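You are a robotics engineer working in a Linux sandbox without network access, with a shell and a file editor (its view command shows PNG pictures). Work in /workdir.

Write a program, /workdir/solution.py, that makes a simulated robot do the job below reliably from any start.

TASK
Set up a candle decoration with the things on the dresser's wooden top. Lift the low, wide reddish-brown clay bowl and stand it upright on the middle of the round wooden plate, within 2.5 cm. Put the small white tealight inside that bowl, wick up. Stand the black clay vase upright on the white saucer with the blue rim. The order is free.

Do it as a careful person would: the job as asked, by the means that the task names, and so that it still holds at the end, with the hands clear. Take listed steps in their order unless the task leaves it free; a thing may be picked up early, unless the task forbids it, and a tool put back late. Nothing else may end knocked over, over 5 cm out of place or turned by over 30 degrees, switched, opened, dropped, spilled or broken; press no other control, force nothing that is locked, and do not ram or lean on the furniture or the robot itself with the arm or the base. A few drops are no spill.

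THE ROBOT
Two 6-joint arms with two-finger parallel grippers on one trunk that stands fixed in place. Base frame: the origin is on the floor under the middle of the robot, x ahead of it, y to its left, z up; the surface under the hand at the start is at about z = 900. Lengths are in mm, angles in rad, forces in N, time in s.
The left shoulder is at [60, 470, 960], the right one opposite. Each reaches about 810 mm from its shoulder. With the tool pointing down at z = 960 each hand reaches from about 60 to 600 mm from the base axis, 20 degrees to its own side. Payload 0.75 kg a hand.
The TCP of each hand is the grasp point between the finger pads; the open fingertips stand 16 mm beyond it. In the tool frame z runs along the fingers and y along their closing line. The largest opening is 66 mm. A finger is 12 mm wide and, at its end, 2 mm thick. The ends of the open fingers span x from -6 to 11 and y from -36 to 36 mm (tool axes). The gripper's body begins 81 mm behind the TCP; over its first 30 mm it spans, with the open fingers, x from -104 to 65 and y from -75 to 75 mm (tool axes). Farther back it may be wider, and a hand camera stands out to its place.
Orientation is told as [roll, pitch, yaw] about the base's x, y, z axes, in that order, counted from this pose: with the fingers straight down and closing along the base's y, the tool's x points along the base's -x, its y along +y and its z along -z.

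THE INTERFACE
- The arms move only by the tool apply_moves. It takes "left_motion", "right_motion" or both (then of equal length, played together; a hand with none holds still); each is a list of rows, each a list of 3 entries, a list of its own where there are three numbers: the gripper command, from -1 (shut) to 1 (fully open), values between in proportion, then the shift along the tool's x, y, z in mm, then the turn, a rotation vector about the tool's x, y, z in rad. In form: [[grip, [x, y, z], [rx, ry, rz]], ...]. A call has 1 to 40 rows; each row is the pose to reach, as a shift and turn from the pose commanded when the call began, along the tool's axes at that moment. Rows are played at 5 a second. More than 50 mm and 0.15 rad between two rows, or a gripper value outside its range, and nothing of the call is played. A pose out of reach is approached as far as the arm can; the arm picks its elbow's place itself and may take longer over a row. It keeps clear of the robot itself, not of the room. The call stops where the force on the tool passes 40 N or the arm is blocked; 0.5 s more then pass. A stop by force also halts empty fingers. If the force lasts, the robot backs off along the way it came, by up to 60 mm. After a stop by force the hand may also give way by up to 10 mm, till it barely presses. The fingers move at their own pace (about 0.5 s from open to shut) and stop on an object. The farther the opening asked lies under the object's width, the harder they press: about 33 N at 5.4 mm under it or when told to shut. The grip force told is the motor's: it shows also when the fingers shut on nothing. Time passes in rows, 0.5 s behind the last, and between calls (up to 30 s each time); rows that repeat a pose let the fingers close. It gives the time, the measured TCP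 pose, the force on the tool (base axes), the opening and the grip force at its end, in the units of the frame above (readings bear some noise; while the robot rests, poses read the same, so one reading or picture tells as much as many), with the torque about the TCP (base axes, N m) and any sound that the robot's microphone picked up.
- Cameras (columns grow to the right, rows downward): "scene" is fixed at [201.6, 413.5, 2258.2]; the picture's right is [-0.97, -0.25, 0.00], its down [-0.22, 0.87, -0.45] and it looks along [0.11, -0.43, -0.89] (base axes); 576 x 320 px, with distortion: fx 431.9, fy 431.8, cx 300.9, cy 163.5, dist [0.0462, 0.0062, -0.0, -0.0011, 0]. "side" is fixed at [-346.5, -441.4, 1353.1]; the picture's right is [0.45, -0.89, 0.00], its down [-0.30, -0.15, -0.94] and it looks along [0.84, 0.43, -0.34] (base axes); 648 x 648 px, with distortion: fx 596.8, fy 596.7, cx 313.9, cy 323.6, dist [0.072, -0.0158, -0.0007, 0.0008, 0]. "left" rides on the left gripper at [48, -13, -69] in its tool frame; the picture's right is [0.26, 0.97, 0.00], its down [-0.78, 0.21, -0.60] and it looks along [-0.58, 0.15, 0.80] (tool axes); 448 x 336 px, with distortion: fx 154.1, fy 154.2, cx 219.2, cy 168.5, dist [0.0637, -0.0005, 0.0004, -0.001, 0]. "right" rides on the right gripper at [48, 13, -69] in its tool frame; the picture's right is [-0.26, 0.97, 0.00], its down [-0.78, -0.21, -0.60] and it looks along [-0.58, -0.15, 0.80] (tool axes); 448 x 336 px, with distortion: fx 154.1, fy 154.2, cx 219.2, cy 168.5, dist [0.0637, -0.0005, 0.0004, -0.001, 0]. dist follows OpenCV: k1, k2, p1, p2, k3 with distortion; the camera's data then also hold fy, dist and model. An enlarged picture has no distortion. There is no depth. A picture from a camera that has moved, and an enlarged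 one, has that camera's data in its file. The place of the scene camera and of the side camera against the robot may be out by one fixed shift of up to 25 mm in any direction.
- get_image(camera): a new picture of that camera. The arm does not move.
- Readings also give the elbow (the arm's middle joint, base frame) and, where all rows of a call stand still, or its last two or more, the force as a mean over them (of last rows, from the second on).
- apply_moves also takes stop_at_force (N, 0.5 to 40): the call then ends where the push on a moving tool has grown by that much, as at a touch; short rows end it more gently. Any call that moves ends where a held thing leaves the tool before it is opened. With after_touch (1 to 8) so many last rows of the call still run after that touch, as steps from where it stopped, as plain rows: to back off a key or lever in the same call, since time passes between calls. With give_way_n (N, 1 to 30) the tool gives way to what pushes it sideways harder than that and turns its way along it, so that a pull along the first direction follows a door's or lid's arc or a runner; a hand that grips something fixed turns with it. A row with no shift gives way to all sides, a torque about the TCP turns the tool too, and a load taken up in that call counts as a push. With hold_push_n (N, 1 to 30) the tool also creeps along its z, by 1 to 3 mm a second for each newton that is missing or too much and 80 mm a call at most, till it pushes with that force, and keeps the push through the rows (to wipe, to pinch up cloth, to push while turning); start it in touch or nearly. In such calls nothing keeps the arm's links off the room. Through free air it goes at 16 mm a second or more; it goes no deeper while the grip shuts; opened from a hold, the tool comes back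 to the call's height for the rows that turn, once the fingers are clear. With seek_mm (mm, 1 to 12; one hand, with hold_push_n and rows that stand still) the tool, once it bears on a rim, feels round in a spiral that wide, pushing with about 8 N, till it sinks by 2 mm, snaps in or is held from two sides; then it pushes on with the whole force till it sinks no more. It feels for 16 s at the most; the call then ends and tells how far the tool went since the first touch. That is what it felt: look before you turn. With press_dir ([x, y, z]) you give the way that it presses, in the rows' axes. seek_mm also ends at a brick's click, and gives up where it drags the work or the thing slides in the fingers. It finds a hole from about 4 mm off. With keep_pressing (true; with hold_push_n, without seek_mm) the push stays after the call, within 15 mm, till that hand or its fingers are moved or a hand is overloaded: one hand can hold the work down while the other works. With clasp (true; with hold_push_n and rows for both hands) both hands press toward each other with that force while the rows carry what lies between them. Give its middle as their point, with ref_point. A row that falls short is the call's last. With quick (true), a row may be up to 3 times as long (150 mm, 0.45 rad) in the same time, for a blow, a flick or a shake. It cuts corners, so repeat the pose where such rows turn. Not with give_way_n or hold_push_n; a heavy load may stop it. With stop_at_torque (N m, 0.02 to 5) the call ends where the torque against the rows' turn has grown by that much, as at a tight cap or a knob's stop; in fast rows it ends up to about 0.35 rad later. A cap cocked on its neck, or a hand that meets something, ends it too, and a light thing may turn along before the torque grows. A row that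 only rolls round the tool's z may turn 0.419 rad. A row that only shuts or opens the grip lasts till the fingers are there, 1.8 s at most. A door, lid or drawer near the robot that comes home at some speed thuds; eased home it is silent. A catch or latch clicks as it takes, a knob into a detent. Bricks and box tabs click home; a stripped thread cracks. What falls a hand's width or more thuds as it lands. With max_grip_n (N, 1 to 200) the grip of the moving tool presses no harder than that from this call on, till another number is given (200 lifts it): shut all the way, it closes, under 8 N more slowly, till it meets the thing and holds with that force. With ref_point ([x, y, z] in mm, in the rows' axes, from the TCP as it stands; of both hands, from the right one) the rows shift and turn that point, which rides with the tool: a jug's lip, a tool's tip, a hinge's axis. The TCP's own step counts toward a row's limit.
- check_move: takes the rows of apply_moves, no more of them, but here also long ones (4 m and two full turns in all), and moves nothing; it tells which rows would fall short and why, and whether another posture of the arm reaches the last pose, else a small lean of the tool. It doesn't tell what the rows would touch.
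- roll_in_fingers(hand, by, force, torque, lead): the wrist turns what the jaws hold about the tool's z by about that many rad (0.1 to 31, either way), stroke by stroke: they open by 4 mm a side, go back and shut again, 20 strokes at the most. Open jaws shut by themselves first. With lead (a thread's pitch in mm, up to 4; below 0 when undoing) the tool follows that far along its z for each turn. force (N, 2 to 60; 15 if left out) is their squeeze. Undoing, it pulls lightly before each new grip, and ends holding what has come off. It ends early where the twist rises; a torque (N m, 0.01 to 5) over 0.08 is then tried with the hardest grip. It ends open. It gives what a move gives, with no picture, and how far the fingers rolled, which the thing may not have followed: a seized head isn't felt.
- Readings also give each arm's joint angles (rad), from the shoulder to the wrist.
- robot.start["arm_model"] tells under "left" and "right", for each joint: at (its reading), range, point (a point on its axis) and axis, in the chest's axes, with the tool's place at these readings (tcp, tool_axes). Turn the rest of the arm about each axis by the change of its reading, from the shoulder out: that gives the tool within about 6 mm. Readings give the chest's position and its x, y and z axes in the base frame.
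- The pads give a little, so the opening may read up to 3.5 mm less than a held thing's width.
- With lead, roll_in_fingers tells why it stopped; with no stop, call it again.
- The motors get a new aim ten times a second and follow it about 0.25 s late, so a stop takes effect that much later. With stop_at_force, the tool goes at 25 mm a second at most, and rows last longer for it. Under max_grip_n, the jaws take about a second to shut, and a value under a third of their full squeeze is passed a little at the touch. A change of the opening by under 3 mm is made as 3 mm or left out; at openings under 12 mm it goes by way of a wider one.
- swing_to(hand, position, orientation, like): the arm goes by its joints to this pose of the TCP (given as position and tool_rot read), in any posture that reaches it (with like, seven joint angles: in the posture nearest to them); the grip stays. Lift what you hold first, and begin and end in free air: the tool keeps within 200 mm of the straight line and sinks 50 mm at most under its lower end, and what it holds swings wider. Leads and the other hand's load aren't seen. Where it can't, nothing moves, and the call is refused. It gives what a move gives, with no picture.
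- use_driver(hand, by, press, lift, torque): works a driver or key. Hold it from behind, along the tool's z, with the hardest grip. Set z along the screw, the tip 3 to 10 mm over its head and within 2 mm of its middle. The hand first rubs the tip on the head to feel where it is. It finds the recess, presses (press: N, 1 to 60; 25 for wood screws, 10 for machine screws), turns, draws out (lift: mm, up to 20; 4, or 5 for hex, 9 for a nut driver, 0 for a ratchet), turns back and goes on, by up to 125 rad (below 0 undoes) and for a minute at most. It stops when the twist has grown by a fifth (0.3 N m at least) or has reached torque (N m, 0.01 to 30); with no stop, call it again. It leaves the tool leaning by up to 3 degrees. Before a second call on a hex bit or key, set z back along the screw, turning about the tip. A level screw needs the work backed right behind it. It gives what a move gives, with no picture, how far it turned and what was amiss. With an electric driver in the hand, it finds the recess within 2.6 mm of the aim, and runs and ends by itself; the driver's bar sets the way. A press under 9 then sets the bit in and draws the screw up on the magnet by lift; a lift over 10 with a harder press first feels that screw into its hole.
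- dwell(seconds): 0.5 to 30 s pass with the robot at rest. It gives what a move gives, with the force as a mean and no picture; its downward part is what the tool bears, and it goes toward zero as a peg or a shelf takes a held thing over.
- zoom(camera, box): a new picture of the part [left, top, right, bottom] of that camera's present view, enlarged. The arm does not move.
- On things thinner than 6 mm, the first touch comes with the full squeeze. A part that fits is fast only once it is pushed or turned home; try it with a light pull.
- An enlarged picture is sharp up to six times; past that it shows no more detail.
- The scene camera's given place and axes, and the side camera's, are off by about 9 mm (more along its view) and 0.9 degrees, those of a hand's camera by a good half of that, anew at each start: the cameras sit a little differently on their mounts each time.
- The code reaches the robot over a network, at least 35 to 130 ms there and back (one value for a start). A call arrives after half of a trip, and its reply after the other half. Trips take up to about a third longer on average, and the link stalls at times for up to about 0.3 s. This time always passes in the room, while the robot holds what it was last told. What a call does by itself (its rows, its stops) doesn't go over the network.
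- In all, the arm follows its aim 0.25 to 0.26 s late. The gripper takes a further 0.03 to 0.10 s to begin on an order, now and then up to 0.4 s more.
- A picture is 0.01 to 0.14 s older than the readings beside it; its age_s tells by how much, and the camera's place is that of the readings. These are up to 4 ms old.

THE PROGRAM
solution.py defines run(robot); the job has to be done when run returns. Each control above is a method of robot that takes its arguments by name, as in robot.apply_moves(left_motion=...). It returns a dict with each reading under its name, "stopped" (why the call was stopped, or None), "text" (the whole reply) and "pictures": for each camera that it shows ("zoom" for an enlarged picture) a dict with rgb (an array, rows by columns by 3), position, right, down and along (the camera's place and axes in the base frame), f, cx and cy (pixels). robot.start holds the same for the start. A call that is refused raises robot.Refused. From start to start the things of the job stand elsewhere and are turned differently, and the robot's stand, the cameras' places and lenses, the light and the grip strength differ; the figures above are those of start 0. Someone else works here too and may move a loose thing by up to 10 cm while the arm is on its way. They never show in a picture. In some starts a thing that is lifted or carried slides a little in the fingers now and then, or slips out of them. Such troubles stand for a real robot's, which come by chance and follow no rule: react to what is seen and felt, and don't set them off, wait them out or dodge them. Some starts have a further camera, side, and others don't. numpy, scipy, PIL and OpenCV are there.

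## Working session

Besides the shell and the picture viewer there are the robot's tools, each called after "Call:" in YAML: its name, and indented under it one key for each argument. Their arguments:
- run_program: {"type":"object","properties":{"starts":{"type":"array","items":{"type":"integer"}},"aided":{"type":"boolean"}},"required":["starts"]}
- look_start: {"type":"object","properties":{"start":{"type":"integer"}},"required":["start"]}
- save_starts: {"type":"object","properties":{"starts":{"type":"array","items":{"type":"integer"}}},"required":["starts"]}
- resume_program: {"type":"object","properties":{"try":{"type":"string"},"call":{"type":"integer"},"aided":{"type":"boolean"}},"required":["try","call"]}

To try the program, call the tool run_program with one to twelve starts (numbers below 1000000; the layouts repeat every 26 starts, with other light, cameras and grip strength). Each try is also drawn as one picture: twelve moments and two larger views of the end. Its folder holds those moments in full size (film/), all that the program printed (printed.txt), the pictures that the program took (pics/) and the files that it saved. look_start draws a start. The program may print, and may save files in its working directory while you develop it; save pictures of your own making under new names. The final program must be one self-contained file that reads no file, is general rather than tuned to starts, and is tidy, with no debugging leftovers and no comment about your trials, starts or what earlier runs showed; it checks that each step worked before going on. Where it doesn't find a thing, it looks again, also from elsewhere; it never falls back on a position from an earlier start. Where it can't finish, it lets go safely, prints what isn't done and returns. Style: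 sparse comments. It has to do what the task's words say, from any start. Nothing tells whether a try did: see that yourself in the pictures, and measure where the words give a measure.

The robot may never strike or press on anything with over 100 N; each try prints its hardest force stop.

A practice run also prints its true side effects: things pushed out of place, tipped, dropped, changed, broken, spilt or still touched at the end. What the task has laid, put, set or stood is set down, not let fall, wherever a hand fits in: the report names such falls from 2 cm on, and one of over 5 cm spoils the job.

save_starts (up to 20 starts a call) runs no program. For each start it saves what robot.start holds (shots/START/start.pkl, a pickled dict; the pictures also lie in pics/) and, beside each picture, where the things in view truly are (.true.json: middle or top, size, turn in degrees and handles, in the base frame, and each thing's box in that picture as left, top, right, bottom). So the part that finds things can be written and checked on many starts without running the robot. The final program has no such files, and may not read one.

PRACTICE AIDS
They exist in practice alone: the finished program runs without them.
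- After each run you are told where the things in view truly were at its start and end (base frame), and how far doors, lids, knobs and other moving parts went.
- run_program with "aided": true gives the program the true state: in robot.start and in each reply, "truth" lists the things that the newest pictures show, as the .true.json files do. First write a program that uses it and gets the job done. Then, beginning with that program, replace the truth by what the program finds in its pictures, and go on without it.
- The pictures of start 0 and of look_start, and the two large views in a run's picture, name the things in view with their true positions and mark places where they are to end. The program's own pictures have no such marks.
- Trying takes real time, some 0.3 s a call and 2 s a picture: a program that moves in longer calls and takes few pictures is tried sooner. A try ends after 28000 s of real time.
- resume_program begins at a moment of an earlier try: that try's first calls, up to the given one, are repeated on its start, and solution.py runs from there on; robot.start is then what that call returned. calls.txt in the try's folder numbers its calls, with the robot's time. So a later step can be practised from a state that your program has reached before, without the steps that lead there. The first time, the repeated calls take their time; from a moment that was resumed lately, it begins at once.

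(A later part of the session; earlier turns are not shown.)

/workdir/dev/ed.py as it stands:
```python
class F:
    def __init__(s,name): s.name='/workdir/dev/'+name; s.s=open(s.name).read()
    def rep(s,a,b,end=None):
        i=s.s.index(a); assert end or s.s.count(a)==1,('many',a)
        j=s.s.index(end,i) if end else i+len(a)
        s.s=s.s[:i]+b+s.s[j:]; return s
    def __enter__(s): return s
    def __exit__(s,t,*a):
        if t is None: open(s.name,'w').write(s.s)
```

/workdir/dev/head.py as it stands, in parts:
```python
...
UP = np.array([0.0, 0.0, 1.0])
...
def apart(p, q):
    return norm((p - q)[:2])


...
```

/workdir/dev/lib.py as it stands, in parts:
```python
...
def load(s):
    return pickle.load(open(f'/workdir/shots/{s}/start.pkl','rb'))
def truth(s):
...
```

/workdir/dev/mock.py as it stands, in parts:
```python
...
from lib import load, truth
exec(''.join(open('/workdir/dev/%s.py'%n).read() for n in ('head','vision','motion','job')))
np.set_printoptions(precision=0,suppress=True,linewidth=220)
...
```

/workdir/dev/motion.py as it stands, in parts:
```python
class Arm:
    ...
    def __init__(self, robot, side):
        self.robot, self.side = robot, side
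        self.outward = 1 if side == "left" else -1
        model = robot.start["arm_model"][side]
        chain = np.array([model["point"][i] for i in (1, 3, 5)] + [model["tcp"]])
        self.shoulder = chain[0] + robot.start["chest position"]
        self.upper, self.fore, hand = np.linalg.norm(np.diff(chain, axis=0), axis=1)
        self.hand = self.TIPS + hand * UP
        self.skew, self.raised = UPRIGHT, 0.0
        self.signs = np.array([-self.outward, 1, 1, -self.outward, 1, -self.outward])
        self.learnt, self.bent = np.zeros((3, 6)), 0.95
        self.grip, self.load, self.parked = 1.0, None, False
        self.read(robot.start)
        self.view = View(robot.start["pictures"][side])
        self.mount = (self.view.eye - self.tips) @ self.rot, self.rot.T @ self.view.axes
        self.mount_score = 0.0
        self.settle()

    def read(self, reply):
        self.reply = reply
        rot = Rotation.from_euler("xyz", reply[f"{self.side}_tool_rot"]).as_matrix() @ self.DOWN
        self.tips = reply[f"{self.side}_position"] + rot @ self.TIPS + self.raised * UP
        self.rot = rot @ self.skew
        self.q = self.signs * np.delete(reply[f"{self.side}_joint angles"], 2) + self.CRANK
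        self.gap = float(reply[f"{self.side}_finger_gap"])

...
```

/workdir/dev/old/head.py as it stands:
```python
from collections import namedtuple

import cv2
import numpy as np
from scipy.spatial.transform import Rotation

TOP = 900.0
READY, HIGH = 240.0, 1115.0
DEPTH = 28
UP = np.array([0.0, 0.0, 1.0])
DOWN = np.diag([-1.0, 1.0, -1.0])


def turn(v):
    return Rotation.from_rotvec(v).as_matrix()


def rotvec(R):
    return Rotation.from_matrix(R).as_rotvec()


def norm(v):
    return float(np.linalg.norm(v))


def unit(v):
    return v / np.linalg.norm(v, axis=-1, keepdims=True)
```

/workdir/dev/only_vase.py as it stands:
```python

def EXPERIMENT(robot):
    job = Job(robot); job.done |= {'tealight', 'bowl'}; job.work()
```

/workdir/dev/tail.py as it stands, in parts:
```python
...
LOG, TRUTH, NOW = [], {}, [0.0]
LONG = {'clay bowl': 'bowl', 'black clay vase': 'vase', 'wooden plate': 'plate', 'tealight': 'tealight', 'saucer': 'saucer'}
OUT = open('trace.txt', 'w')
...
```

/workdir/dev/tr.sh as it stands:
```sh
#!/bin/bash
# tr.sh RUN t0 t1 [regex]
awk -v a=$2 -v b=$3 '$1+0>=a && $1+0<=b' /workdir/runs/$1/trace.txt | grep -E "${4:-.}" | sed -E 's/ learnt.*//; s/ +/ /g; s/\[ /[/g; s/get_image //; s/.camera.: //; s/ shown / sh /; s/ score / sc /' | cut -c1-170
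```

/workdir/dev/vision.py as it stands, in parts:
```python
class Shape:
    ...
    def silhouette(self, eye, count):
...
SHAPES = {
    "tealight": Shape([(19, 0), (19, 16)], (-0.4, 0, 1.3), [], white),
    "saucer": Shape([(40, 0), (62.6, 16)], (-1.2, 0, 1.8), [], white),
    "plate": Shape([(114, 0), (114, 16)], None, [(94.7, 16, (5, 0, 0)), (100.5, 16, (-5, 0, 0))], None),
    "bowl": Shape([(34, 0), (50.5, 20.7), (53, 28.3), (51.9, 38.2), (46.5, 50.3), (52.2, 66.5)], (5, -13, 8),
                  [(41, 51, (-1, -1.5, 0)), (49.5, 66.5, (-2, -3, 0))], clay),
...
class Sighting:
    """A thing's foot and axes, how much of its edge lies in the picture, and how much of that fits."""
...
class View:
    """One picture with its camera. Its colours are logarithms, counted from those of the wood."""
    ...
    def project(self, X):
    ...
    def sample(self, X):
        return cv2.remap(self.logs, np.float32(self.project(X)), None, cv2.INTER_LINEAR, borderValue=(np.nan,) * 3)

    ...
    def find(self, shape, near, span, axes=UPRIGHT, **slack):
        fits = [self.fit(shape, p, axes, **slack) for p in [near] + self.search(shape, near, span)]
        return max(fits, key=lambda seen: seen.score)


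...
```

View /workdir/runs/013_start2/film.png

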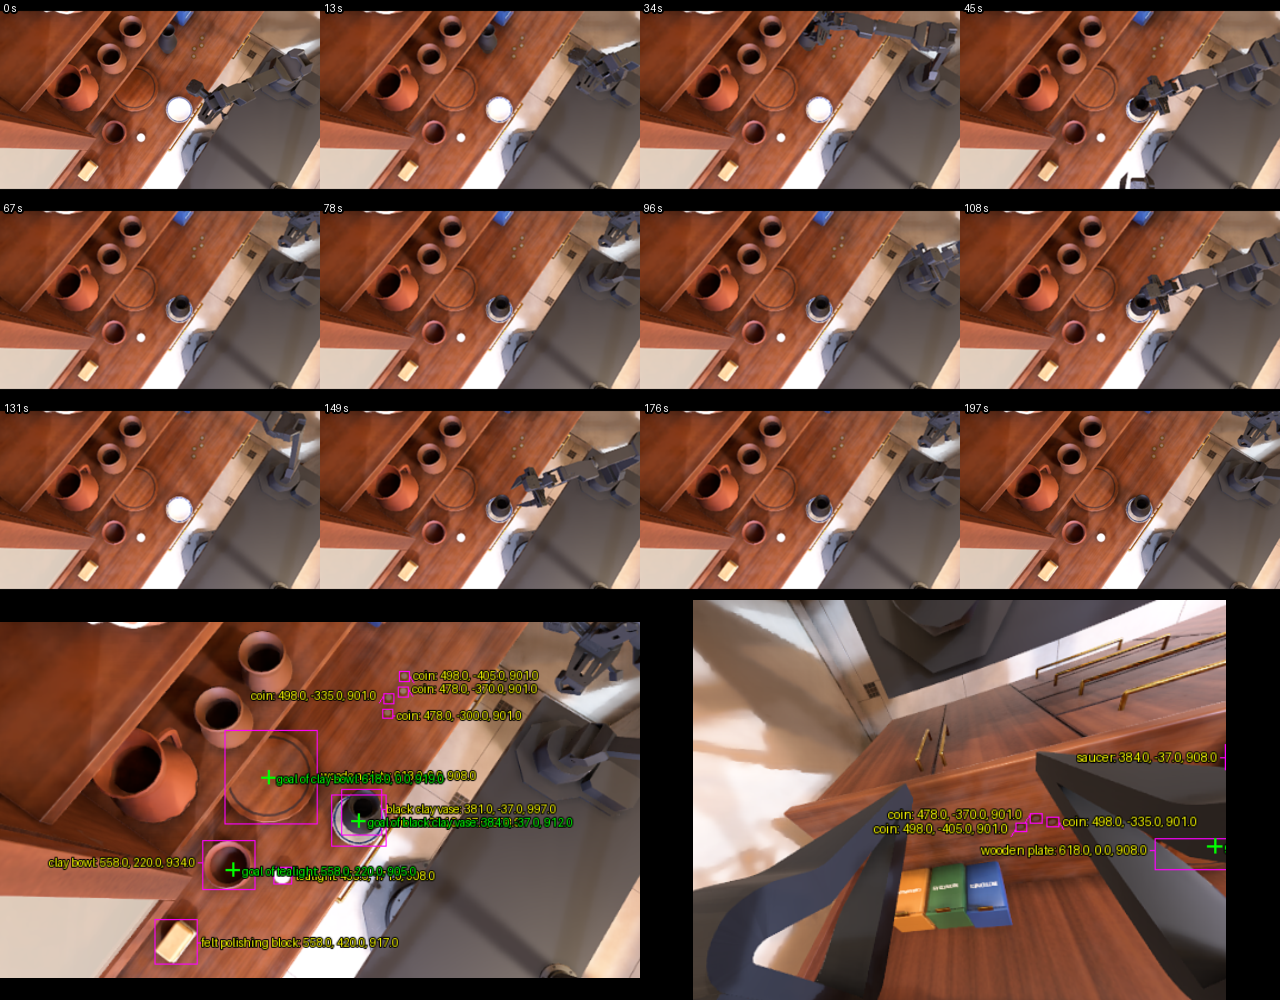

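```bash
cd /workdir && dev/tr.sh 013_start2 17 200 | grep -vE " mount | level | pic " | cut -c1-140 | head -100
```

```text
 21.2 go r [268. -398.3 1125. ] tilt 50 roll 0 w 314 miss [0.6 0.7 0.3] F 8 gap 66.0
 23.8 go r [476.4 -326.4 1088.7] tilt 50 roll 0 w 387 miss [-0.5 0. 2.7] F 12 gap 66.0
 23.8 seen vase [602.6 -263.8 889.6] lean [-0.4 2.6] sh 1.00 fit 1.00 sc 0.91 err [-5.4 -3.8 -10.4]
 25.9 go r [533.5 -291.9 1073. ] tilt 50 roll 0 w 435 miss [-0.1 -1. 2. ] F 14 gap 66.0
 25.9 seen vase [610.7 -263.4 899.8] lean [0.1 -0. ] sh 0.89 fit 1.00 sc 0.87 err [2.7 -3.4 -0.2]
 27.6 go r [572.8 -278. 1058.8] tilt 50 roll 0 w 461 miss [-0.2 0.8 -0.1] F 14 gap 66.0
 27.6 seen vase [610.1 -263.8 899.7] lean [0. 0.5] sh 0.72 fit 1.00 sc 0.81 err [2.1 -3.8 -0.3]
 29.4 go r [617.9 -261.5 1043. ] tilt 50 roll 0 w 496 miss [0.3 0.9 -0.6] F 17 gap 66.0
 31.7 fingers r 0 -> 48.3 31.4 miss [0.7 -1.9 -0.7]
 33.5 true vase [607.0, -260.0, 1023.0] 2 [928.0, 1117.0]
 33.5 go r [617.2 -259.6 1081.7] tilt 50 roll 0 w 515 miss [-0.4 -0.3 8.7] F 15 gap 48.3
 34.3 true vase [607.0, -262.0, 1028.0] 2 [933.0, 1122.0]
 34.3 go r [615. -259.7 1084. ] tilt 50 roll 0 w 515 miss [-1.7 1.1 6.2] F 21 gap 48.3
 39.6 true vase [382.0, -31.0, 1033.0] 2 [939.0, 1127.0]
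 39.6 go r [390.2 -27.4 1084. ] tilt 50 roll 0 w 480 miss [0.2 0.5 1. ] F 16 gap 48.3
 43.6 go l [180.2 285.6 1125. ] tilt 46 roll 0 w 323 miss [0.7 -1.5 -0.3] F 12 gap 66.0
 45.5 go l [241.7 191.2 1100. ] tilt 46 roll 0 w 342 miss [-0.8 -1.2 2.5] F 13 gap 66.0
 45.5 seen saucer [388.2 -40.7 905.5] lean [-1.8 -2.2] sh 1.00 fit 0.84 sc 0.74 err [4.2 -3.7 5.5]
 45.5 seen vase [384.2 -35.2 942.5] lean [-0.9 -0.1] sh 1.00 fit 0.78 sc 0.78 err [2.2 -6.2 3.5]
 45.5 ## set_down right 35.05623657200825 12
 47.3 true vase [381.0, -30.0, 1008.0] 2 [914.0, 1103.0]
 47.3 go r [390.2 -27.4 1059.9] tilt 50 roll 0 w 466 miss [0.4 0.7 1.4] F 2 gap 48.3
 48.1 true vase [382.0, -30.0, 1003.0] 2 [909.0, 1098.0]
 49.0 true vase [381.0, -30.0, 998.0] 3 [903.0, 1093.0]
 49.9 touch r [390.2 -27.4 1048.1] lowest 1023.9 F [-8. -11. -5.]
 52.1 true vase [382.0, -35.0, 997.0] 0 [904.0, 1090.0]
 52.1 fingers r 66 -> 66.0 0.0 miss [-1.2 -0.1 -1.1]
 54.5 go r [355.3 -75. 1102.3] tilt 50 roll 0 w 445 miss [0.1 1.6 -6.8] F 15 gap 66.0
 54.5 seen saucer [380. -32.7 895.3] lean [-0.2 0.4] sh 1.00 fit 0.77 sc 0.27 err [-4. 4.3 -4.7]
 54.5 SETBACK the saucer is not where it was
 54.5 ## recover
 56.5 go l [180.2 285.6 1125. ] tilt 46 roll 0 w 308 miss [1.2 2.3 -0.2] F 12 gap 66.0
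 60.5 go l [190. 469.9 1125. ] tilt 0 roll 0 w 403 miss [0.9 -0. -0.6] F 15 gap 66.0
 63.5 go r [191.7 -293.9 1125. ] tilt 50 roll 0 w 318 miss [-0.9 1.3 -1.2] F 8 gap 66.0
 67.3 go r [190. -470.1 1125. ] tilt 0 roll 0 w 405 miss [-0.4 -0.6 -2.4] F 12 gap 66.0
 67.3 ## survey {'saucer', 'vase'}
 67.3 seen saucer [665.7 -455.2 899.8] lean [-0. -0.] sh 0.49 fit 0.39 sc 0.24 err [281.7 -418.2 -0.2]
 67.3 seen saucer [389. -36.4 899.4] lean [-0. -0.] sh 1.00 fit 0.78 sc 0.17 err [5. 0.6 -0.6]
 67.3 seen saucer [389.1 -36.7 897.4] lean [-0. 0.] sh 1.00 fit 0.80 sc 0.23 err [5.1 0.3 -2.6]
 67.3 seen saucer [666.9 -456.8 900.2] lean [-0. -0.] sh 0.49 fit 0.29 sc 0.17 err [282.9 -419.8 0.2]
 71.5 go l [237.9 340.5 1125. ] tilt 46 roll 0 w 324 miss [-0.5 -1.2 -0.9] F 12 gap 66.0
 72.8 go l [281.6 308.8 1100. ] tilt 46 roll 0 w 317 miss [0.7 -0.6 -0.8] F 7 gap 66.0
 72.8 seen saucer [393.4 -37.2 903.6] lean [-2. -1.9] sh 1.00 fit 0.81 sc 0.34 err [9.4 -0.2 3.6]
 74.8 go l [237.9 340.5 1125. ] tilt 46 roll 0 w 323 miss [1. -0.1 0.1] F 10 gap 66.0
 77.8 go l [190. 469.9 1125. ] tilt 0 roll 0 w 404 miss [-1.1 0.1 -0.3] F 15 gap 66.0
 80.9 go r [228.4 -328.5 1125. ] tilt 46 roll 0 w 324 miss [1.5 0.3 -0.8] F 10 gap 66.0
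 82.3 go r [293.4 -273.8 1100. ] tilt 46 roll 0 w 330 miss [0.1 0.1 0.2] F 10 gap 66.0
 82.3 seen saucer [661.9 -465.2 874. ] lean [-3.8 -0.2] sh 0.69 fit 0.42 sc 0.36 err [277.9 -428.2 -26. ]
 84.6 go r [228.4 -328.5 1125. ] tilt 46 roll 0 w 325 miss [0.9 -0.8 -1.2] F 6 gap 66.0
 87.6 go r [190. -470.1 1125. ] tilt 0 roll 0 w 405 miss [-1. -0.1 -1.5] F 11 gap 66.0
 90.3 go r [239.8 -461.9 1125. ] tilt 46 roll 0 w 320 miss [-0.6 -0.1 0.7] F 9 gap 66.0
 91.3 go r [239.8 -461.9 1100. ] tilt 46 roll 0 w 296 miss [-0.4 -0.8 -0.4] F 8 gap 66.0
 91.3 seen saucer [689.5 -437.9 859.4] lean [0.3 -5.6] sh 1.00 fit 0.48 sc 0.48 err [305.5 -400.9 -40.6]
 91.3 ## stand right vase
 91.3 ## take right vase [689.5 -437.9 900. ]
 93.1 go r [239.8 -461.9 1125. ] tilt 46 roll 0 w 319 miss [0.1 -0.1 -0.5] F 12 gap 66.0
 95.9 go r [190.4 -292.9 1125. ] tilt 50 roll 0 w 310 miss [0.6 1.2 2.4] F 6 gap 66.0
 98.3 go r [303.2 -139.6 1095.7] tilt 50 roll 0 w 371 miss [0.1 0.7 1.2] F 11 gap 66.0
 98.3 seen vase [380.2 -43.7 892.3] lean [-1.8 2. ] sh 0.95 fit 0.85 sc 0.83 err [-1.8 -8.7 -11.7]
 100.1 go r [337. -103.8 1073. ] tilt 50 roll 0 w 400 miss [-0.7 -0.8 -0.6] F 12 gap 66.0
 100.1 seen vase [387.2 -38.4 900.6] lean [0.2 -0.2] sh 0.87 fit 0.84 sc 0.80 err [5.2 -3.4 -3.4]
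 101.9 go r [362.1 -71.3 1058.8] tilt 50 roll 0 w 423 miss [0.7 -0.1 -0. ] F 13 gap 66.0
 101.9 seen vase [386.7 -39.6 899.8] lean [-0.1 0.1] sh 0.73 fit 0.86 sc 0.75 err [4.7 -4.6 -4.2]
 103.6 go r [391.1 -33.6 1043. ] tilt 50 roll 0 w 455 miss [-0.2 -0.2 0.7] F 14 gap 66.0
 106.2 fingers r 0 -> 48.6 30.7 miss [-0.2 -0.8 -0.2]
 108.1 true vase [383.0, -37.0, 1028.0] 2 [934.0, 1122.0]
 108.1 go r [391.3 -32.8 1081.2] tilt 50 roll 0 w 475 miss [-0.6 0.5 7.3] F 16 gap 48.6
 116.4 true vase [684.0, -429.0, 1033.0] 1 [940.0, 1127.0]
 116.4 go r [696.5 -434.9 1083.6] tilt 50 roll 0 w 551 miss [1.2 -4.6 3.6] F 20 gap 48.3
 120.1 go l [185.4 289.1 1125. ] tilt 52 roll 0 w 305 miss [0.2 0.1 1.2] F 12 gap 66.0
 123.7 go l [367.7 26.1 1100. ] tilt 52 roll 0 w 465 miss [-1.9 -1.9 0.9] F 18 gap 66.0
 123.7 seen saucer [673.8 -515.8 909.1] lean [0.4 6. ] sh 1.00 fit 0.33 sc 0.08 err [289.8 -478.8 9.1]
 123.7 SETBACK the saucer is not where it was
 123.7 ## recover
 127.6 go l [185.4 289.1 1125. ] tilt 52 roll 0 w 306 miss [-0.3 0.3 0.8] F 11 gap 66.0
 131.3 go l [190. 469.9 1125. ] tilt 0 roll 0 w 403 miss [-1.1 1.1 0.4] F 14 gap 66.0
 131.3 ## put_down right [386.9 -39.2 900. ]
 139.6 true vase [381.0, -35.0, 1038.0] 1 [944.0, 1132.0]
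 139.6 go r [389.2 -31.9 1083.6] tilt 50 roll 0 w 478 miss [-1.6 -0. -0.4] F 22 gap 48.3
 139.6 ## set_down right 40.35895532333825 12
 141.0 true vase [380.0, -36.0, 1010.0] 1 [916.0, 1103.0]
 141.0 go r [389.2 -31.9 1055.6] tilt 50 roll 0 w 462 miss [-0.4 0.9 -0. ] F 2 gap 48.3
 141.8 true vase [380.0, -35.0, 1005.0] 1 [911.0, 1099.0]
 142.7 true vase [380.0, -35.0, 1001.0] 2 [906.0, 1095.0]
 143.5 true vase [381.0, -35.0, 998.0] 2 [903.0, 1093.0]
 144.3 touch r [391.3 -31.1 1043.8] lowest 1019.6 F [-9. -12. -4.]
 146.5 true vase [381.0, -37.0, 997.0] 0 [904.0, 1090.0]
 146.5 fingers r 66 -> 66.0 0.1 miss [-0.6 -0.2 -1. ]
 149.0 go r [356. -78.8 1097.8] tilt 50 roll 0 w 440 miss [-0.9 2.1 -4.5] F 16 gap 66.0
 149.0 seen vase [388.8 -37.6 899.4] lean [1.1 -0.9] sh 0.61 fit 0.87 sc 0.69 err [7.8 -0.6 -4.6]
 152.3 go r [192.7 -294.6 1125. ] tilt 50 roll 0 w 314 miss [-0. 0.5 -2.1] F 8 gap 66.0
 156.0 go r [190. -470.1 1125. ] tilt 0 roll 0 w 405 miss [-1.3 1. -1.4] F 11 gap 66.0
 156.0 ## survey {'saucer', 'vase'}
 156.0 seen saucer [389. -34.8 908.2] lean [-0. -0.] sh 1.00 fit 0.74 sc 0.24 err [5. 2.2 8.2]
 156.0 seen saucer [388.9 -36.3 899.7] lean [-0. 0.] sh 1.00 fit 0.76 sc 0.21 err [4.9 0.7 -0.3]
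 156.0 seen saucer [389. -36.7 897.6] lean [-0. 0.] sh 1.00 fit 0.77 sc 0.25 err [5. 0.3 -2.4]
 156.0 seen saucer [654.2 -526.7 900. ] lean [0. -0.] sh 0.13 fit 0.46 sc 0.08 err [270.2 -489.7 -0. ]
 160.2 go l [237.9 340.5 1125. ] tilt 46 roll 0 w 325 miss [0.5 -0.7 -0.9] F 13 gap 66.0
 161.5 go l [281.6 308.8 1100. ] tilt 46 roll 0 w 314 miss [1.4 -0.7 0.2] F 8 gap 66.0
 161.5 seen saucer [392.4 -36.9 904.4] lean [-2.3 -1.9] sh 1.00 fit 0.82 sc 0.38 err [8.4 0.1 4.4]
```

```bash
cd /workdir/dev
cat > t_col.py <<'E'
# body colours of true things in all logged pictures
import pickle,glob,sys
from lib import load,truth
exec(''.join(open('/workdir/dev/%s.py'%n).read() for n in ('head','vision')))
np.set_printoptions(precision=2,suppress=True,linewidth=200)
N={'tealight':'tealight','saucer':'saucer','plate':'wooden plate','bowl':'clay bowl','vase':'black clay vase'}
C={n:[] for n in N}
def body(v,shape,seen):
    middle=shape.height/2*UP; X=shape.silhouette((v.eye-seen.place)@seen.axes,60)[0]-middle
    c=v.sample(seen.place+(middle+np.multiply.outer([0.3,0.55,0.8],X))@seen.axes.T).reshape(-1,3); return c[np.isfinite(c[:,0])]
for k in range(40):
    if k==18: continue
    s=load(k); T=truth(k)
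    for cam in('scene','left','right'):
        v=View(s['pictures'][cam])
        for n in('saucer','tealight','vase'):
            p=np.r_[T[N[n]]['centre'][:2],900.]
            uv=v.project(p)
            if (uv<0).any() or (uv>v.size).any(): continue
            seen=v.find(SHAPES[n],p,(40,40,24))
            if seen.fitting>0.75 and seen.shown>0.6: C[n].append((cam,np.median(body(v,SHAPES[n],seen),0)))
for f in sorted(glob.glob('/workdir/runs/01*/log.pkl')):
    for L in pickle.load(open(f,'rb')):
        v=View(L['pic'])
        for n,place,axes,score,dbg,eye,ax in L['seen']:
            t=L['truth'].get(n)
            if n in('saucer','tealight','vase') and t and score>0.45:
                v.eye,v.axes=eye,ax; c=np.median(body(v,SHAPES[n],Sighting(place,axes)),0)
                if apart(place,np.array(t[0]))<45: C[n].append(('run'+L['cam'][0],c))
                else: print('FALSE',f[-20:],n,c,score)
for n in('saucer','tealight','vase'):
    for cam in sorted({c for c,_ in C[n]}):
        A=np.array([x for c,x in C[n] if c==cam]); A=np.c_[A,A[:,1]-A[:,0],A[:,2]-A[:,1],A[:,2]-A[:,0]]
        print(n,cam,len(A),'min',A.min(0),'max',A.max(0))
E
python t_col.py 2>&1 | tail -30
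```

```text
FALSE s/013_start2/log.pkl saucer [-0.66  0.18  1.02] 0.47521059587065645
saucer left 4 min [0.53 1.06 1.36 0.53 0.29 0.82] max [0.55 1.09 1.41 0.55 0.32 0.87]
saucer right 38 min [0.17 0.75 1.09 0.46 0.29 0.75] max [0.62 1.15 1.49 0.61 0.37 0.97]
saucer runl 3 min [0.38 0.88 1.28 0.5  0.39 0.9 ] max [0.55 1.08 1.48 0.56 0.41 0.97]
saucer runs 6 min [0.55 1.16 1.57 0.55 0.41 0.96] max [0.82 1.37 1.78 0.61 0.42 1.02]
saucer scene 26 min [-0.68 -0.22  0.2   0.41  0.29  0.7 ] max [0.91 1.42 1.85 0.62 0.53 1.04]
tealight left 14 min [0.37 0.91 1.16 0.46 0.23 0.69] max [0.75 1.28 1.59 0.58 0.35 0.92]
tealight right 24 min [0.17 0.75 1.09 0.5  0.27 0.79] max [0.62 1.19 1.54 0.59 0.37 0.95]
tealight runl 37 min [-0.51 -0.53 -0.77 -0.04 -0.25 -0.26] max [0.64 1.18 1.52 0.59 0.4  0.97]
tealight runs 7 min [0.55 1.16 1.57 0.57 0.4  0.98] max [0.88 1.46 1.86 0.61 0.41 1.02]
tealight scene 38 min [0.54 1.06 1.3  0.42 0.24 0.67] max [1.05 1.59 2.02 0.63 0.44 1.03]
vase right 8 min [-0.85 -0.45 -0.13  0.38  0.31  0.7 ] max [-0.5  -0.05  0.3   0.46  0.42  0.85]
vase runl 3 min [-0.73 -0.27  0.23  0.46  0.5   0.96] max [-0.65 -0.12  0.4   0.52  0.52  1.04]
vase runr 14 min [-0.73 -0.31 -0.03  0.43  0.27  0.7 ] max [-0.24  0.28  0.75  0.52  0.48  0.99]
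vase runs 6 min [-0.73 -0.26  0.14  0.46  0.39  0.85] max [-0.62 -0.13  0.31  0.49  0.45  0.93]
vase scene 28 min [-1.01 -0.62 -0.23  0.36  0.22  0.59] max [-0.44  0.08  0.53  0.53  0.63  1.13]
```

```bash
cd /workdir; wc -l dev/head.py dev/vision.py dev/motion.py dev/job.py dev/tail.py; cat dev/head.py; cat dev/vision.py
```

```text
   42 dev/head.py
  223 dev/vision.py
  274 dev/motion.py
  384 dev/job.py
   76 dev/tail.py
  999 total
"""Puts the tealight into the clay bowl, the bowl on the wooden plate and the vase on the saucer."""
from collections import Counter, namedtuple

import cv2
import numpy as np
from scipy.spatial.transform import Rotation

TOP = 900.0
UP = np.array([0.0, 0.0, 1.0])
UPRIGHT = np.eye(3)


class Setback(Exception):
    """A step has to be given up and begun anew."""


class Stop(Setback):
    """The robot has ended a move early."""


def turn(v):
    return Rotation.from_rotvec(v).as_matrix()


def rotvec(R):
    return Rotation.from_matrix(R).as_rotvec()


def norm(v):
    return float(np.linalg.norm(v))


def unit(v):
    return v / np.linalg.norm(v, axis=-1, keepdims=True)


def apart(p, q):
    return norm((p - q)[:2])


def cuboid(p, half, height):
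    return p + np.mgrid[-1:2:2, -1:2:2, 0:2].reshape(3, -1).T * [half, half, height]

class Shape:
    """A round thing: its (radius, height) profile, the colour steps at its outline and rings, its body colour.

    A colour step weighs the logarithms of red, green and blue so that inside less outside is 1 or more."""

    def __init__(self, profile, outline, rings, body):
        self.profile = np.array(profile, float)
        self.radius, self.height = self.profile.max(0)
        self.outline, self.rings, self.body = outline, rings, body

    def silhouette(self, eye, count):
        r, z = np.r_[[[0, 0]], self.profile, [[0, self.height]]].T
        lean = np.diff(r) / np.maximum(np.diff(z), 1e-6)
        graze = np.arccos(np.clip((r[:-1] + lean * (eye[2] - z[:-1])) / (norm(eye[:2]) + 1e-6), -1, 1))
        path = np.c_[np.repeat(r, 2)[1:-1], np.repeat(z, 2)[1:-1], np.repeat(graze, 2)]
        d = np.diff(path, axis=0)
        grazed = (path[1:, 2] % np.pi > 0) | (d[:, 2] != 0)
        lengths = (np.hypot(d[:, 0], d[:, 1]) + path[1:, 0] * abs(d[:, 2])) * grazed
        ends = np.cumsum(lengths)
        s = (np.arange(count // 2) + 0.5) * ends[-1] / (count // 2)
        i = np.searchsorted(ends, s)
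        u = 1 - (ends[i] - s) / (lengths[i] + 1e-9)
        r, z, a = np.tile((path[i] + (u[:, None] + [[[0]], [[1e-3]]]) * d[i]).transpose(2, 0, 1), 2)
        a = np.arctan2(eye[1], eye[0]) + a * np.repeat([1, -1], len(s))
        X, ahead = np.stack([r * np.cos(a), r * np.sin(a), z], -1)
        T, ray = unit(ahead - X), unit(X - eye)
        N = unit(np.cross(ray, T))
        N *= np.sign(np.sum(N * (X - self.height / 2 * UP), 1))[:, None]
        Q = X[:, None] + ray[:, None] * np.arange(-150, 150, 3.0)[:, None]
        wall = np.interp(Q[..., 2], *self.profile.T[::-1], left=0, right=0)
        free = (np.hypot(Q[..., 0], Q[..., 1]) > wall - 0.5).all(1)
        return X[free], T[free], N[free]

    def edges(self, eye, count=100):
        """Edge points as seen from eye, with their tangents, outward directions and colour steps."""
        parts = [(*self.silhouette(eye, count), self.outline)] if self.outline else []
        a = np.linspace(0, 2 * np.pi, count, endpoint=False)
        out = np.c_[np.cos(a), np.sin(a), 0 * a]
        for r, z, step in self.rings:
            X = r * out + z * UP
            at_top = X + (eye - X) * (self.height - z) / max(eye[2] - z, 1)
            free = np.hypot(*at_top.T[:2]) < self.profile[-1, 0] - 2
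            if self.outline:
                free &= np.sum(out * unit(eye - X), 1) > -0.45
            parts.append((X[free], np.cross(UP, out[free]), out[free], step))
        return [np.concatenate([np.broadcast_to(part[k], part[0].shape) for part in parts]) for k in range(4)]


def white(r, g, b):
    return (b > 0.6) & (b - r > 0.4)


def black(r, g, b):
    return (g < 0.55) & (b - r > 0.4) & (b - r < 1.45)


def clay(r, g, b):
    return (r - g > -0.25) & (0.65 * r - 1.65 * g + b > 0.05)


SHAPES = {
    "tealight": Shape([(19, 0), (19, 16)], (-0.4, 0, 1.3), [], white),
    "saucer": Shape([(40, 0), (62.6, 16)], (-1.2, 0, 1.8), [], white),
    "plate": Shape([(114, 0), (114, 16)], None, [(94.7, 16, (5, 0, 0)), (100.5, 16, (-5, 0, 0))], None),
    "bowl": Shape([(34, 0), (50.5, 20.7), (53, 28.3), (51.9, 38.2), (46.5, 50.3), (52.2, 66.5)], (5, -13, 8),
                  [(41, 51, (-1, -1.5, 0)), (49.5, 66.5, (-2, -3, 0))], clay),
    "vase": Shape([(27, 0), (45.5, 78), (25.3, 148), (31, 186)], (-2.5, 0, 1.5), [], black),
}
SHADED_TEALIGHT = Shape(SHAPES["tealight"].profile, (-2, 7, -4), [], None)


class Sighting:
    """A thing's foot and axes, how much of its edge lies in the picture, and how much of that fits."""

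    def __init__(self, place, axes=UPRIGHT, shown=1.0, fitting=1.0):
        self.place, self.axes, self.shown, self.fitting = place, axes, shown, fitting
        self.score = fitting * shown / (0.6 * shown + 0.4)
        self.lean = norm(axes[:2, 2])


class View:
    """One picture with its camera. Its colours are logarithms, counted from those of the wood."""

    def __init__(self, picture):
        self.eye = np.array(picture["position"], float)
        self.axes = np.array([picture[k] for k in ("right", "down", "along")], float).T
        self.f = np.array([picture["f"], picture.get("fy", picture["f"])])
        self.centre = np.array([picture["cx"], picture["cy"]])
        self.dist = picture.get("dist", [0] * 5)
        logs = np.log(cv2.GaussianBlur(np.float32(picture["rgb"]), (0, 0), 0.7) + 10)
        wood = (logs[..., 0] - logs[..., 1] > 0.3) & (logs[..., 1] - logs[..., 2] > 0.15)
        self.size = np.array(logs.shape[1::-1])
        self.logs = logs - np.median(logs[wood] if wood.any() else logs[0], 0)

    def project(self, X):
        c = (X - self.eye) @ self.axes
        depth = np.maximum(c[..., 2], 0.2 * np.hypot(c[..., 0], c[..., 1]) + 1e-6)
        x, y = c[..., 0] / depth, c[..., 1] / depth
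        k1, k2, p1, p2, _ = self.dist
        r2 = np.minimum(x * x + y * y, 3.5)
        gain = 1 + r2 * (k1 + k2 * r2) + 2 * (p1 * y + p2 * x)
        return np.stack([x * gain + p2 * r2, y * gain + p1 * r2], -1) * self.f + self.centre

    def hide(self, X):
        cv2.fillConvexPoly(self.logs, cv2.convexHull(np.int32(np.round(self.project(X)))), (np.nan,) * 3)

    def hide_thing(self, shape, seen):
        X, _, N = shape.silhouette((self.eye - seen.place) @ seen.axes, 60)
        self.hide(seen.place + (X + N) @ seen.axes.T)

    def sample(self, X):
        return cv2.remap(self.logs, np.float32(self.project(X)), None, cv2.INTER_LINEAR, borderValue=(np.nan,) * 3)

    def box(self, X):
        """The part of the picture to enlarge so as to show the points X."""
        uv = np.clip(self.project(X), 0, self.size)
        half = self.size * np.clip((np.ptp(uv, axis=0) / self.size).max(), 0.2, 1) / 2
        middle = np.clip((uv.min(0) + uv.max(0)) / 2, half, self.size - half)
        return [int(round(v)) for v in np.r_[middle - half, middle + half]]

    def pixel(self, p):
        return norm(p - self.eye) / self.f[0]

    def search(self, shape, near, span):
        """The likeliest few places for the foot of shape, up to span from near along each axis."""
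        grid = [step * np.arange(-(half // step), half // step + 1) for half, step in zip(span, (4, 4, 12))]
        places = near + np.reshape(np.meshgrid(*grid), (3, -1)).T
        places = places[np.linalg.norm(places + shape.height * UP - self.eye, axis=1) > shape.radius + 30]
        eyes = self.eye - places
        away, bearing = np.hypot(*eyes.T[:2]), np.arctan2(eyes[:, 1], eyes[:, 0])
        group = np.round(np.arctan2(eyes[:, 2], away) / 0.06)
        scores = np.zeros(len(places))
        for g in np.unique(group):
            k = np.flatnonzero(group == g)
            X, _, N, W = shape.edges(np.array([away[k].mean(), 0, eyes[k, 2].mean()]), 28)
            reach = max(3.2, self.pixel(places[k[0]]))
            for part in np.array_split(k, len(k) // 2000 + 1):
                spin = turn(np.outer(-bearing[part], UP))
                inside, outside = (self.sample(places[part, None] + (X + s * N) @ spin) for s in (-reach, reach))
                gain = np.clip(np.einsum("ijk,jk->ij", inside - outside, W), -1, 1)
                scores[part] = np.nansum(gain, 1) / (0.6 * np.isfinite(gain).sum(1) + 0.4 * len(X))
        best = []
        for _ in range(4):
            best.append(places[scores.argmax()])
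            scores[np.hypot(*(places - best[-1]).T[:2]) < 25] = -1
        return best

    def align(self, edges, place, axes, slack, reach):
        """Shifts and turns a model, each way by about its slack at most, till its edges lie on the picture's."""
        pixel, change, prior = self.pixel(place), np.zeros(6), np.diag(4 / np.square(slack))
        pace = 0.3 * max(pixel, 0.8)
        kernel = np.clip(np.arange(6, -7, -1) / 3, -1, 1) / 5
        for width in reach * np.array([1, 0.7, 0.5, 0.35, 0.25, 0.25]) + pixel:
            p, R = place + change[:3], turn(change[3:]) @ axes
            *model, W = edges((self.eye - p) @ R)
            X, T, N = (A @ R.T for A in model)
            if len(X) < 8:
                return Sighting(place, axes, 0.0, 0.0)
            s = pace * np.arange(-6 - width // pace, 7 + width // pace)
            across = (p + X)[:, None] + s[:, None] * N[:, None]
            line = np.einsum("ijk,ik->ij", sum(self.sample(across + t * pace * T[:, None]) for t in (-4, 0, 4)) / 3, W)
            step = np.lib.stride_tricks.sliding_window_view(line, len(kernel), 1) @ kernel
            shown = np.isfinite(step).all(1)
            step, s = np.nan_to_num(step), s[6:-6]
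            strength = step.max(1) * shown
            peak = np.maximum(step - 0.7 * strength[:, None], 0) * (abs(s - s[step.argmax(1), None]) < 6 * pace)
            offset = peak @ s / (peak.sum(1) + 1e-9)
            trust = np.clip((strength - 0.3) / 0.4, 0, 1)
            m = unit(np.cross(p + X + offset[:, None] * N - self.eye, T))
            J, miss = np.c_[m, np.cross(X, m)], offset * np.sum(m * N, 1)
            sigma, move = max(width / 4, 0.5), np.zeros(6)
            for _ in range(5):
                w = trust / (sigma ** 2 + (miss - J @ move) ** 2 / 2)
                move = np.linalg.solve(J.T @ (w[:, None] * J) + prior, J.T @ (w * miss) - prior @ change)
            change += move
        fits = trust * (abs(miss - J @ move) < 1.2 + 0.4 * pixel)
        self.debug = p + X, fits, shown
        return Sighting(place + change[:3], turn(change[3:]) @ axes, shown.mean(), fits.sum() / max(shown.sum(), 1))

    def fit(self, shape, place, axes=UPRIGHT, rise=25.0, lean=0.1):
        seen = self.align(shape.edges, place, axes, [30, 30, rise, lean, lean, 1e-4], min(9.0, shape.radius / 3))
        if shape.body:
            middle = shape.height / 2 * UP
            X = shape.silhouette((self.eye - seen.place) @ seen.axes, 60)[0] - middle
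            colours = self.sample(seen.place + (middle + np.multiply.outer([0.3, 0.55, 0.8], X)) @ seen.axes.T)
            seen.score *= shape.body(*colours.T).sum() / max(np.isfinite(colours[..., 0]).sum(), 1)
        seen.debug = self.debug
        return seen

    def find(self, shape, near, span, axes=UPRIGHT, **slack):
        fits = [self.fit(shape, p, axes, **slack) for p in [near] + self.search(shape, near, span)]
        return max(fits, key=lambda seen: seen.score)


def finger(sign, gap):
    """Corners of one finger's cross-sections, along the tool's axes from the place between the tips."""
    sections = [(0, -4.8, 4.8, 0.2, 2), (-46, -21.7, 14.2, 4.7, 21.3), (-62, -29.5, 20.5, 6, 27), (-80, -29.5, 20.5, 0, 30)]
    return np.array([[(x, sign * (gap / 2 + y), z) for x, y in ((x0, y0), (x1, y0), (x1, y1), (x0, y1))]
                     for z, x0, x1, y0, y1 in sections])


def finger_edges(eye, gap):
    parts = []
    for sign in (-1, 1):
        tip, root = finger(sign, gap)[:2]
        for a, b in [*zip(tip, 0.2 * tip + 0.8 * root), *zip(tip, np.roll(tip, 1, 0))]:
            n = unit(np.cross(a - eye, b - a))
            sides = (np.r_[tip, root] - a) @ n
            if sides.min() > -0.05 or sides.max() < 0.05:
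                for u in np.arange(0.7, norm(b - a), 1.8):
                    parts.append((a + u * unit(b - a), unit(b - a), -n * np.sign(sides.sum()), (-2.5, 0, 2)))
    return np.array(parts, float).transpose(1, 0, 2)


def find_fingers(view, pos, rot, gap):
    """Where the picture shows the fingertips, near the pose that the arm reads."""
    X, _, N, W = finger_edges((view.eye - pos) @ rot, gap)
    shifts = np.mgrid[-14:15:2, -14:15:2, -14:15:2].reshape(3, -1).T
    inside, outside = (view.sample(pos + (shifts[:, None] + X + s * N) @ rot.T) for s in (-1.2, 1.2))
    scores = np.clip(np.nan_to_num((inside - outside) @ W[0]), -1, 1).mean(1) - 2e-4 * (shifts ** 2).sum(1)
    start = pos + rot @ shifts[scores.argmax()]
    return view.align(lambda eye: finger_edges(eye, gap), start, rot, [8, 8, 8, 1e-3, 1e-3, 1e-3], 2.0)
```

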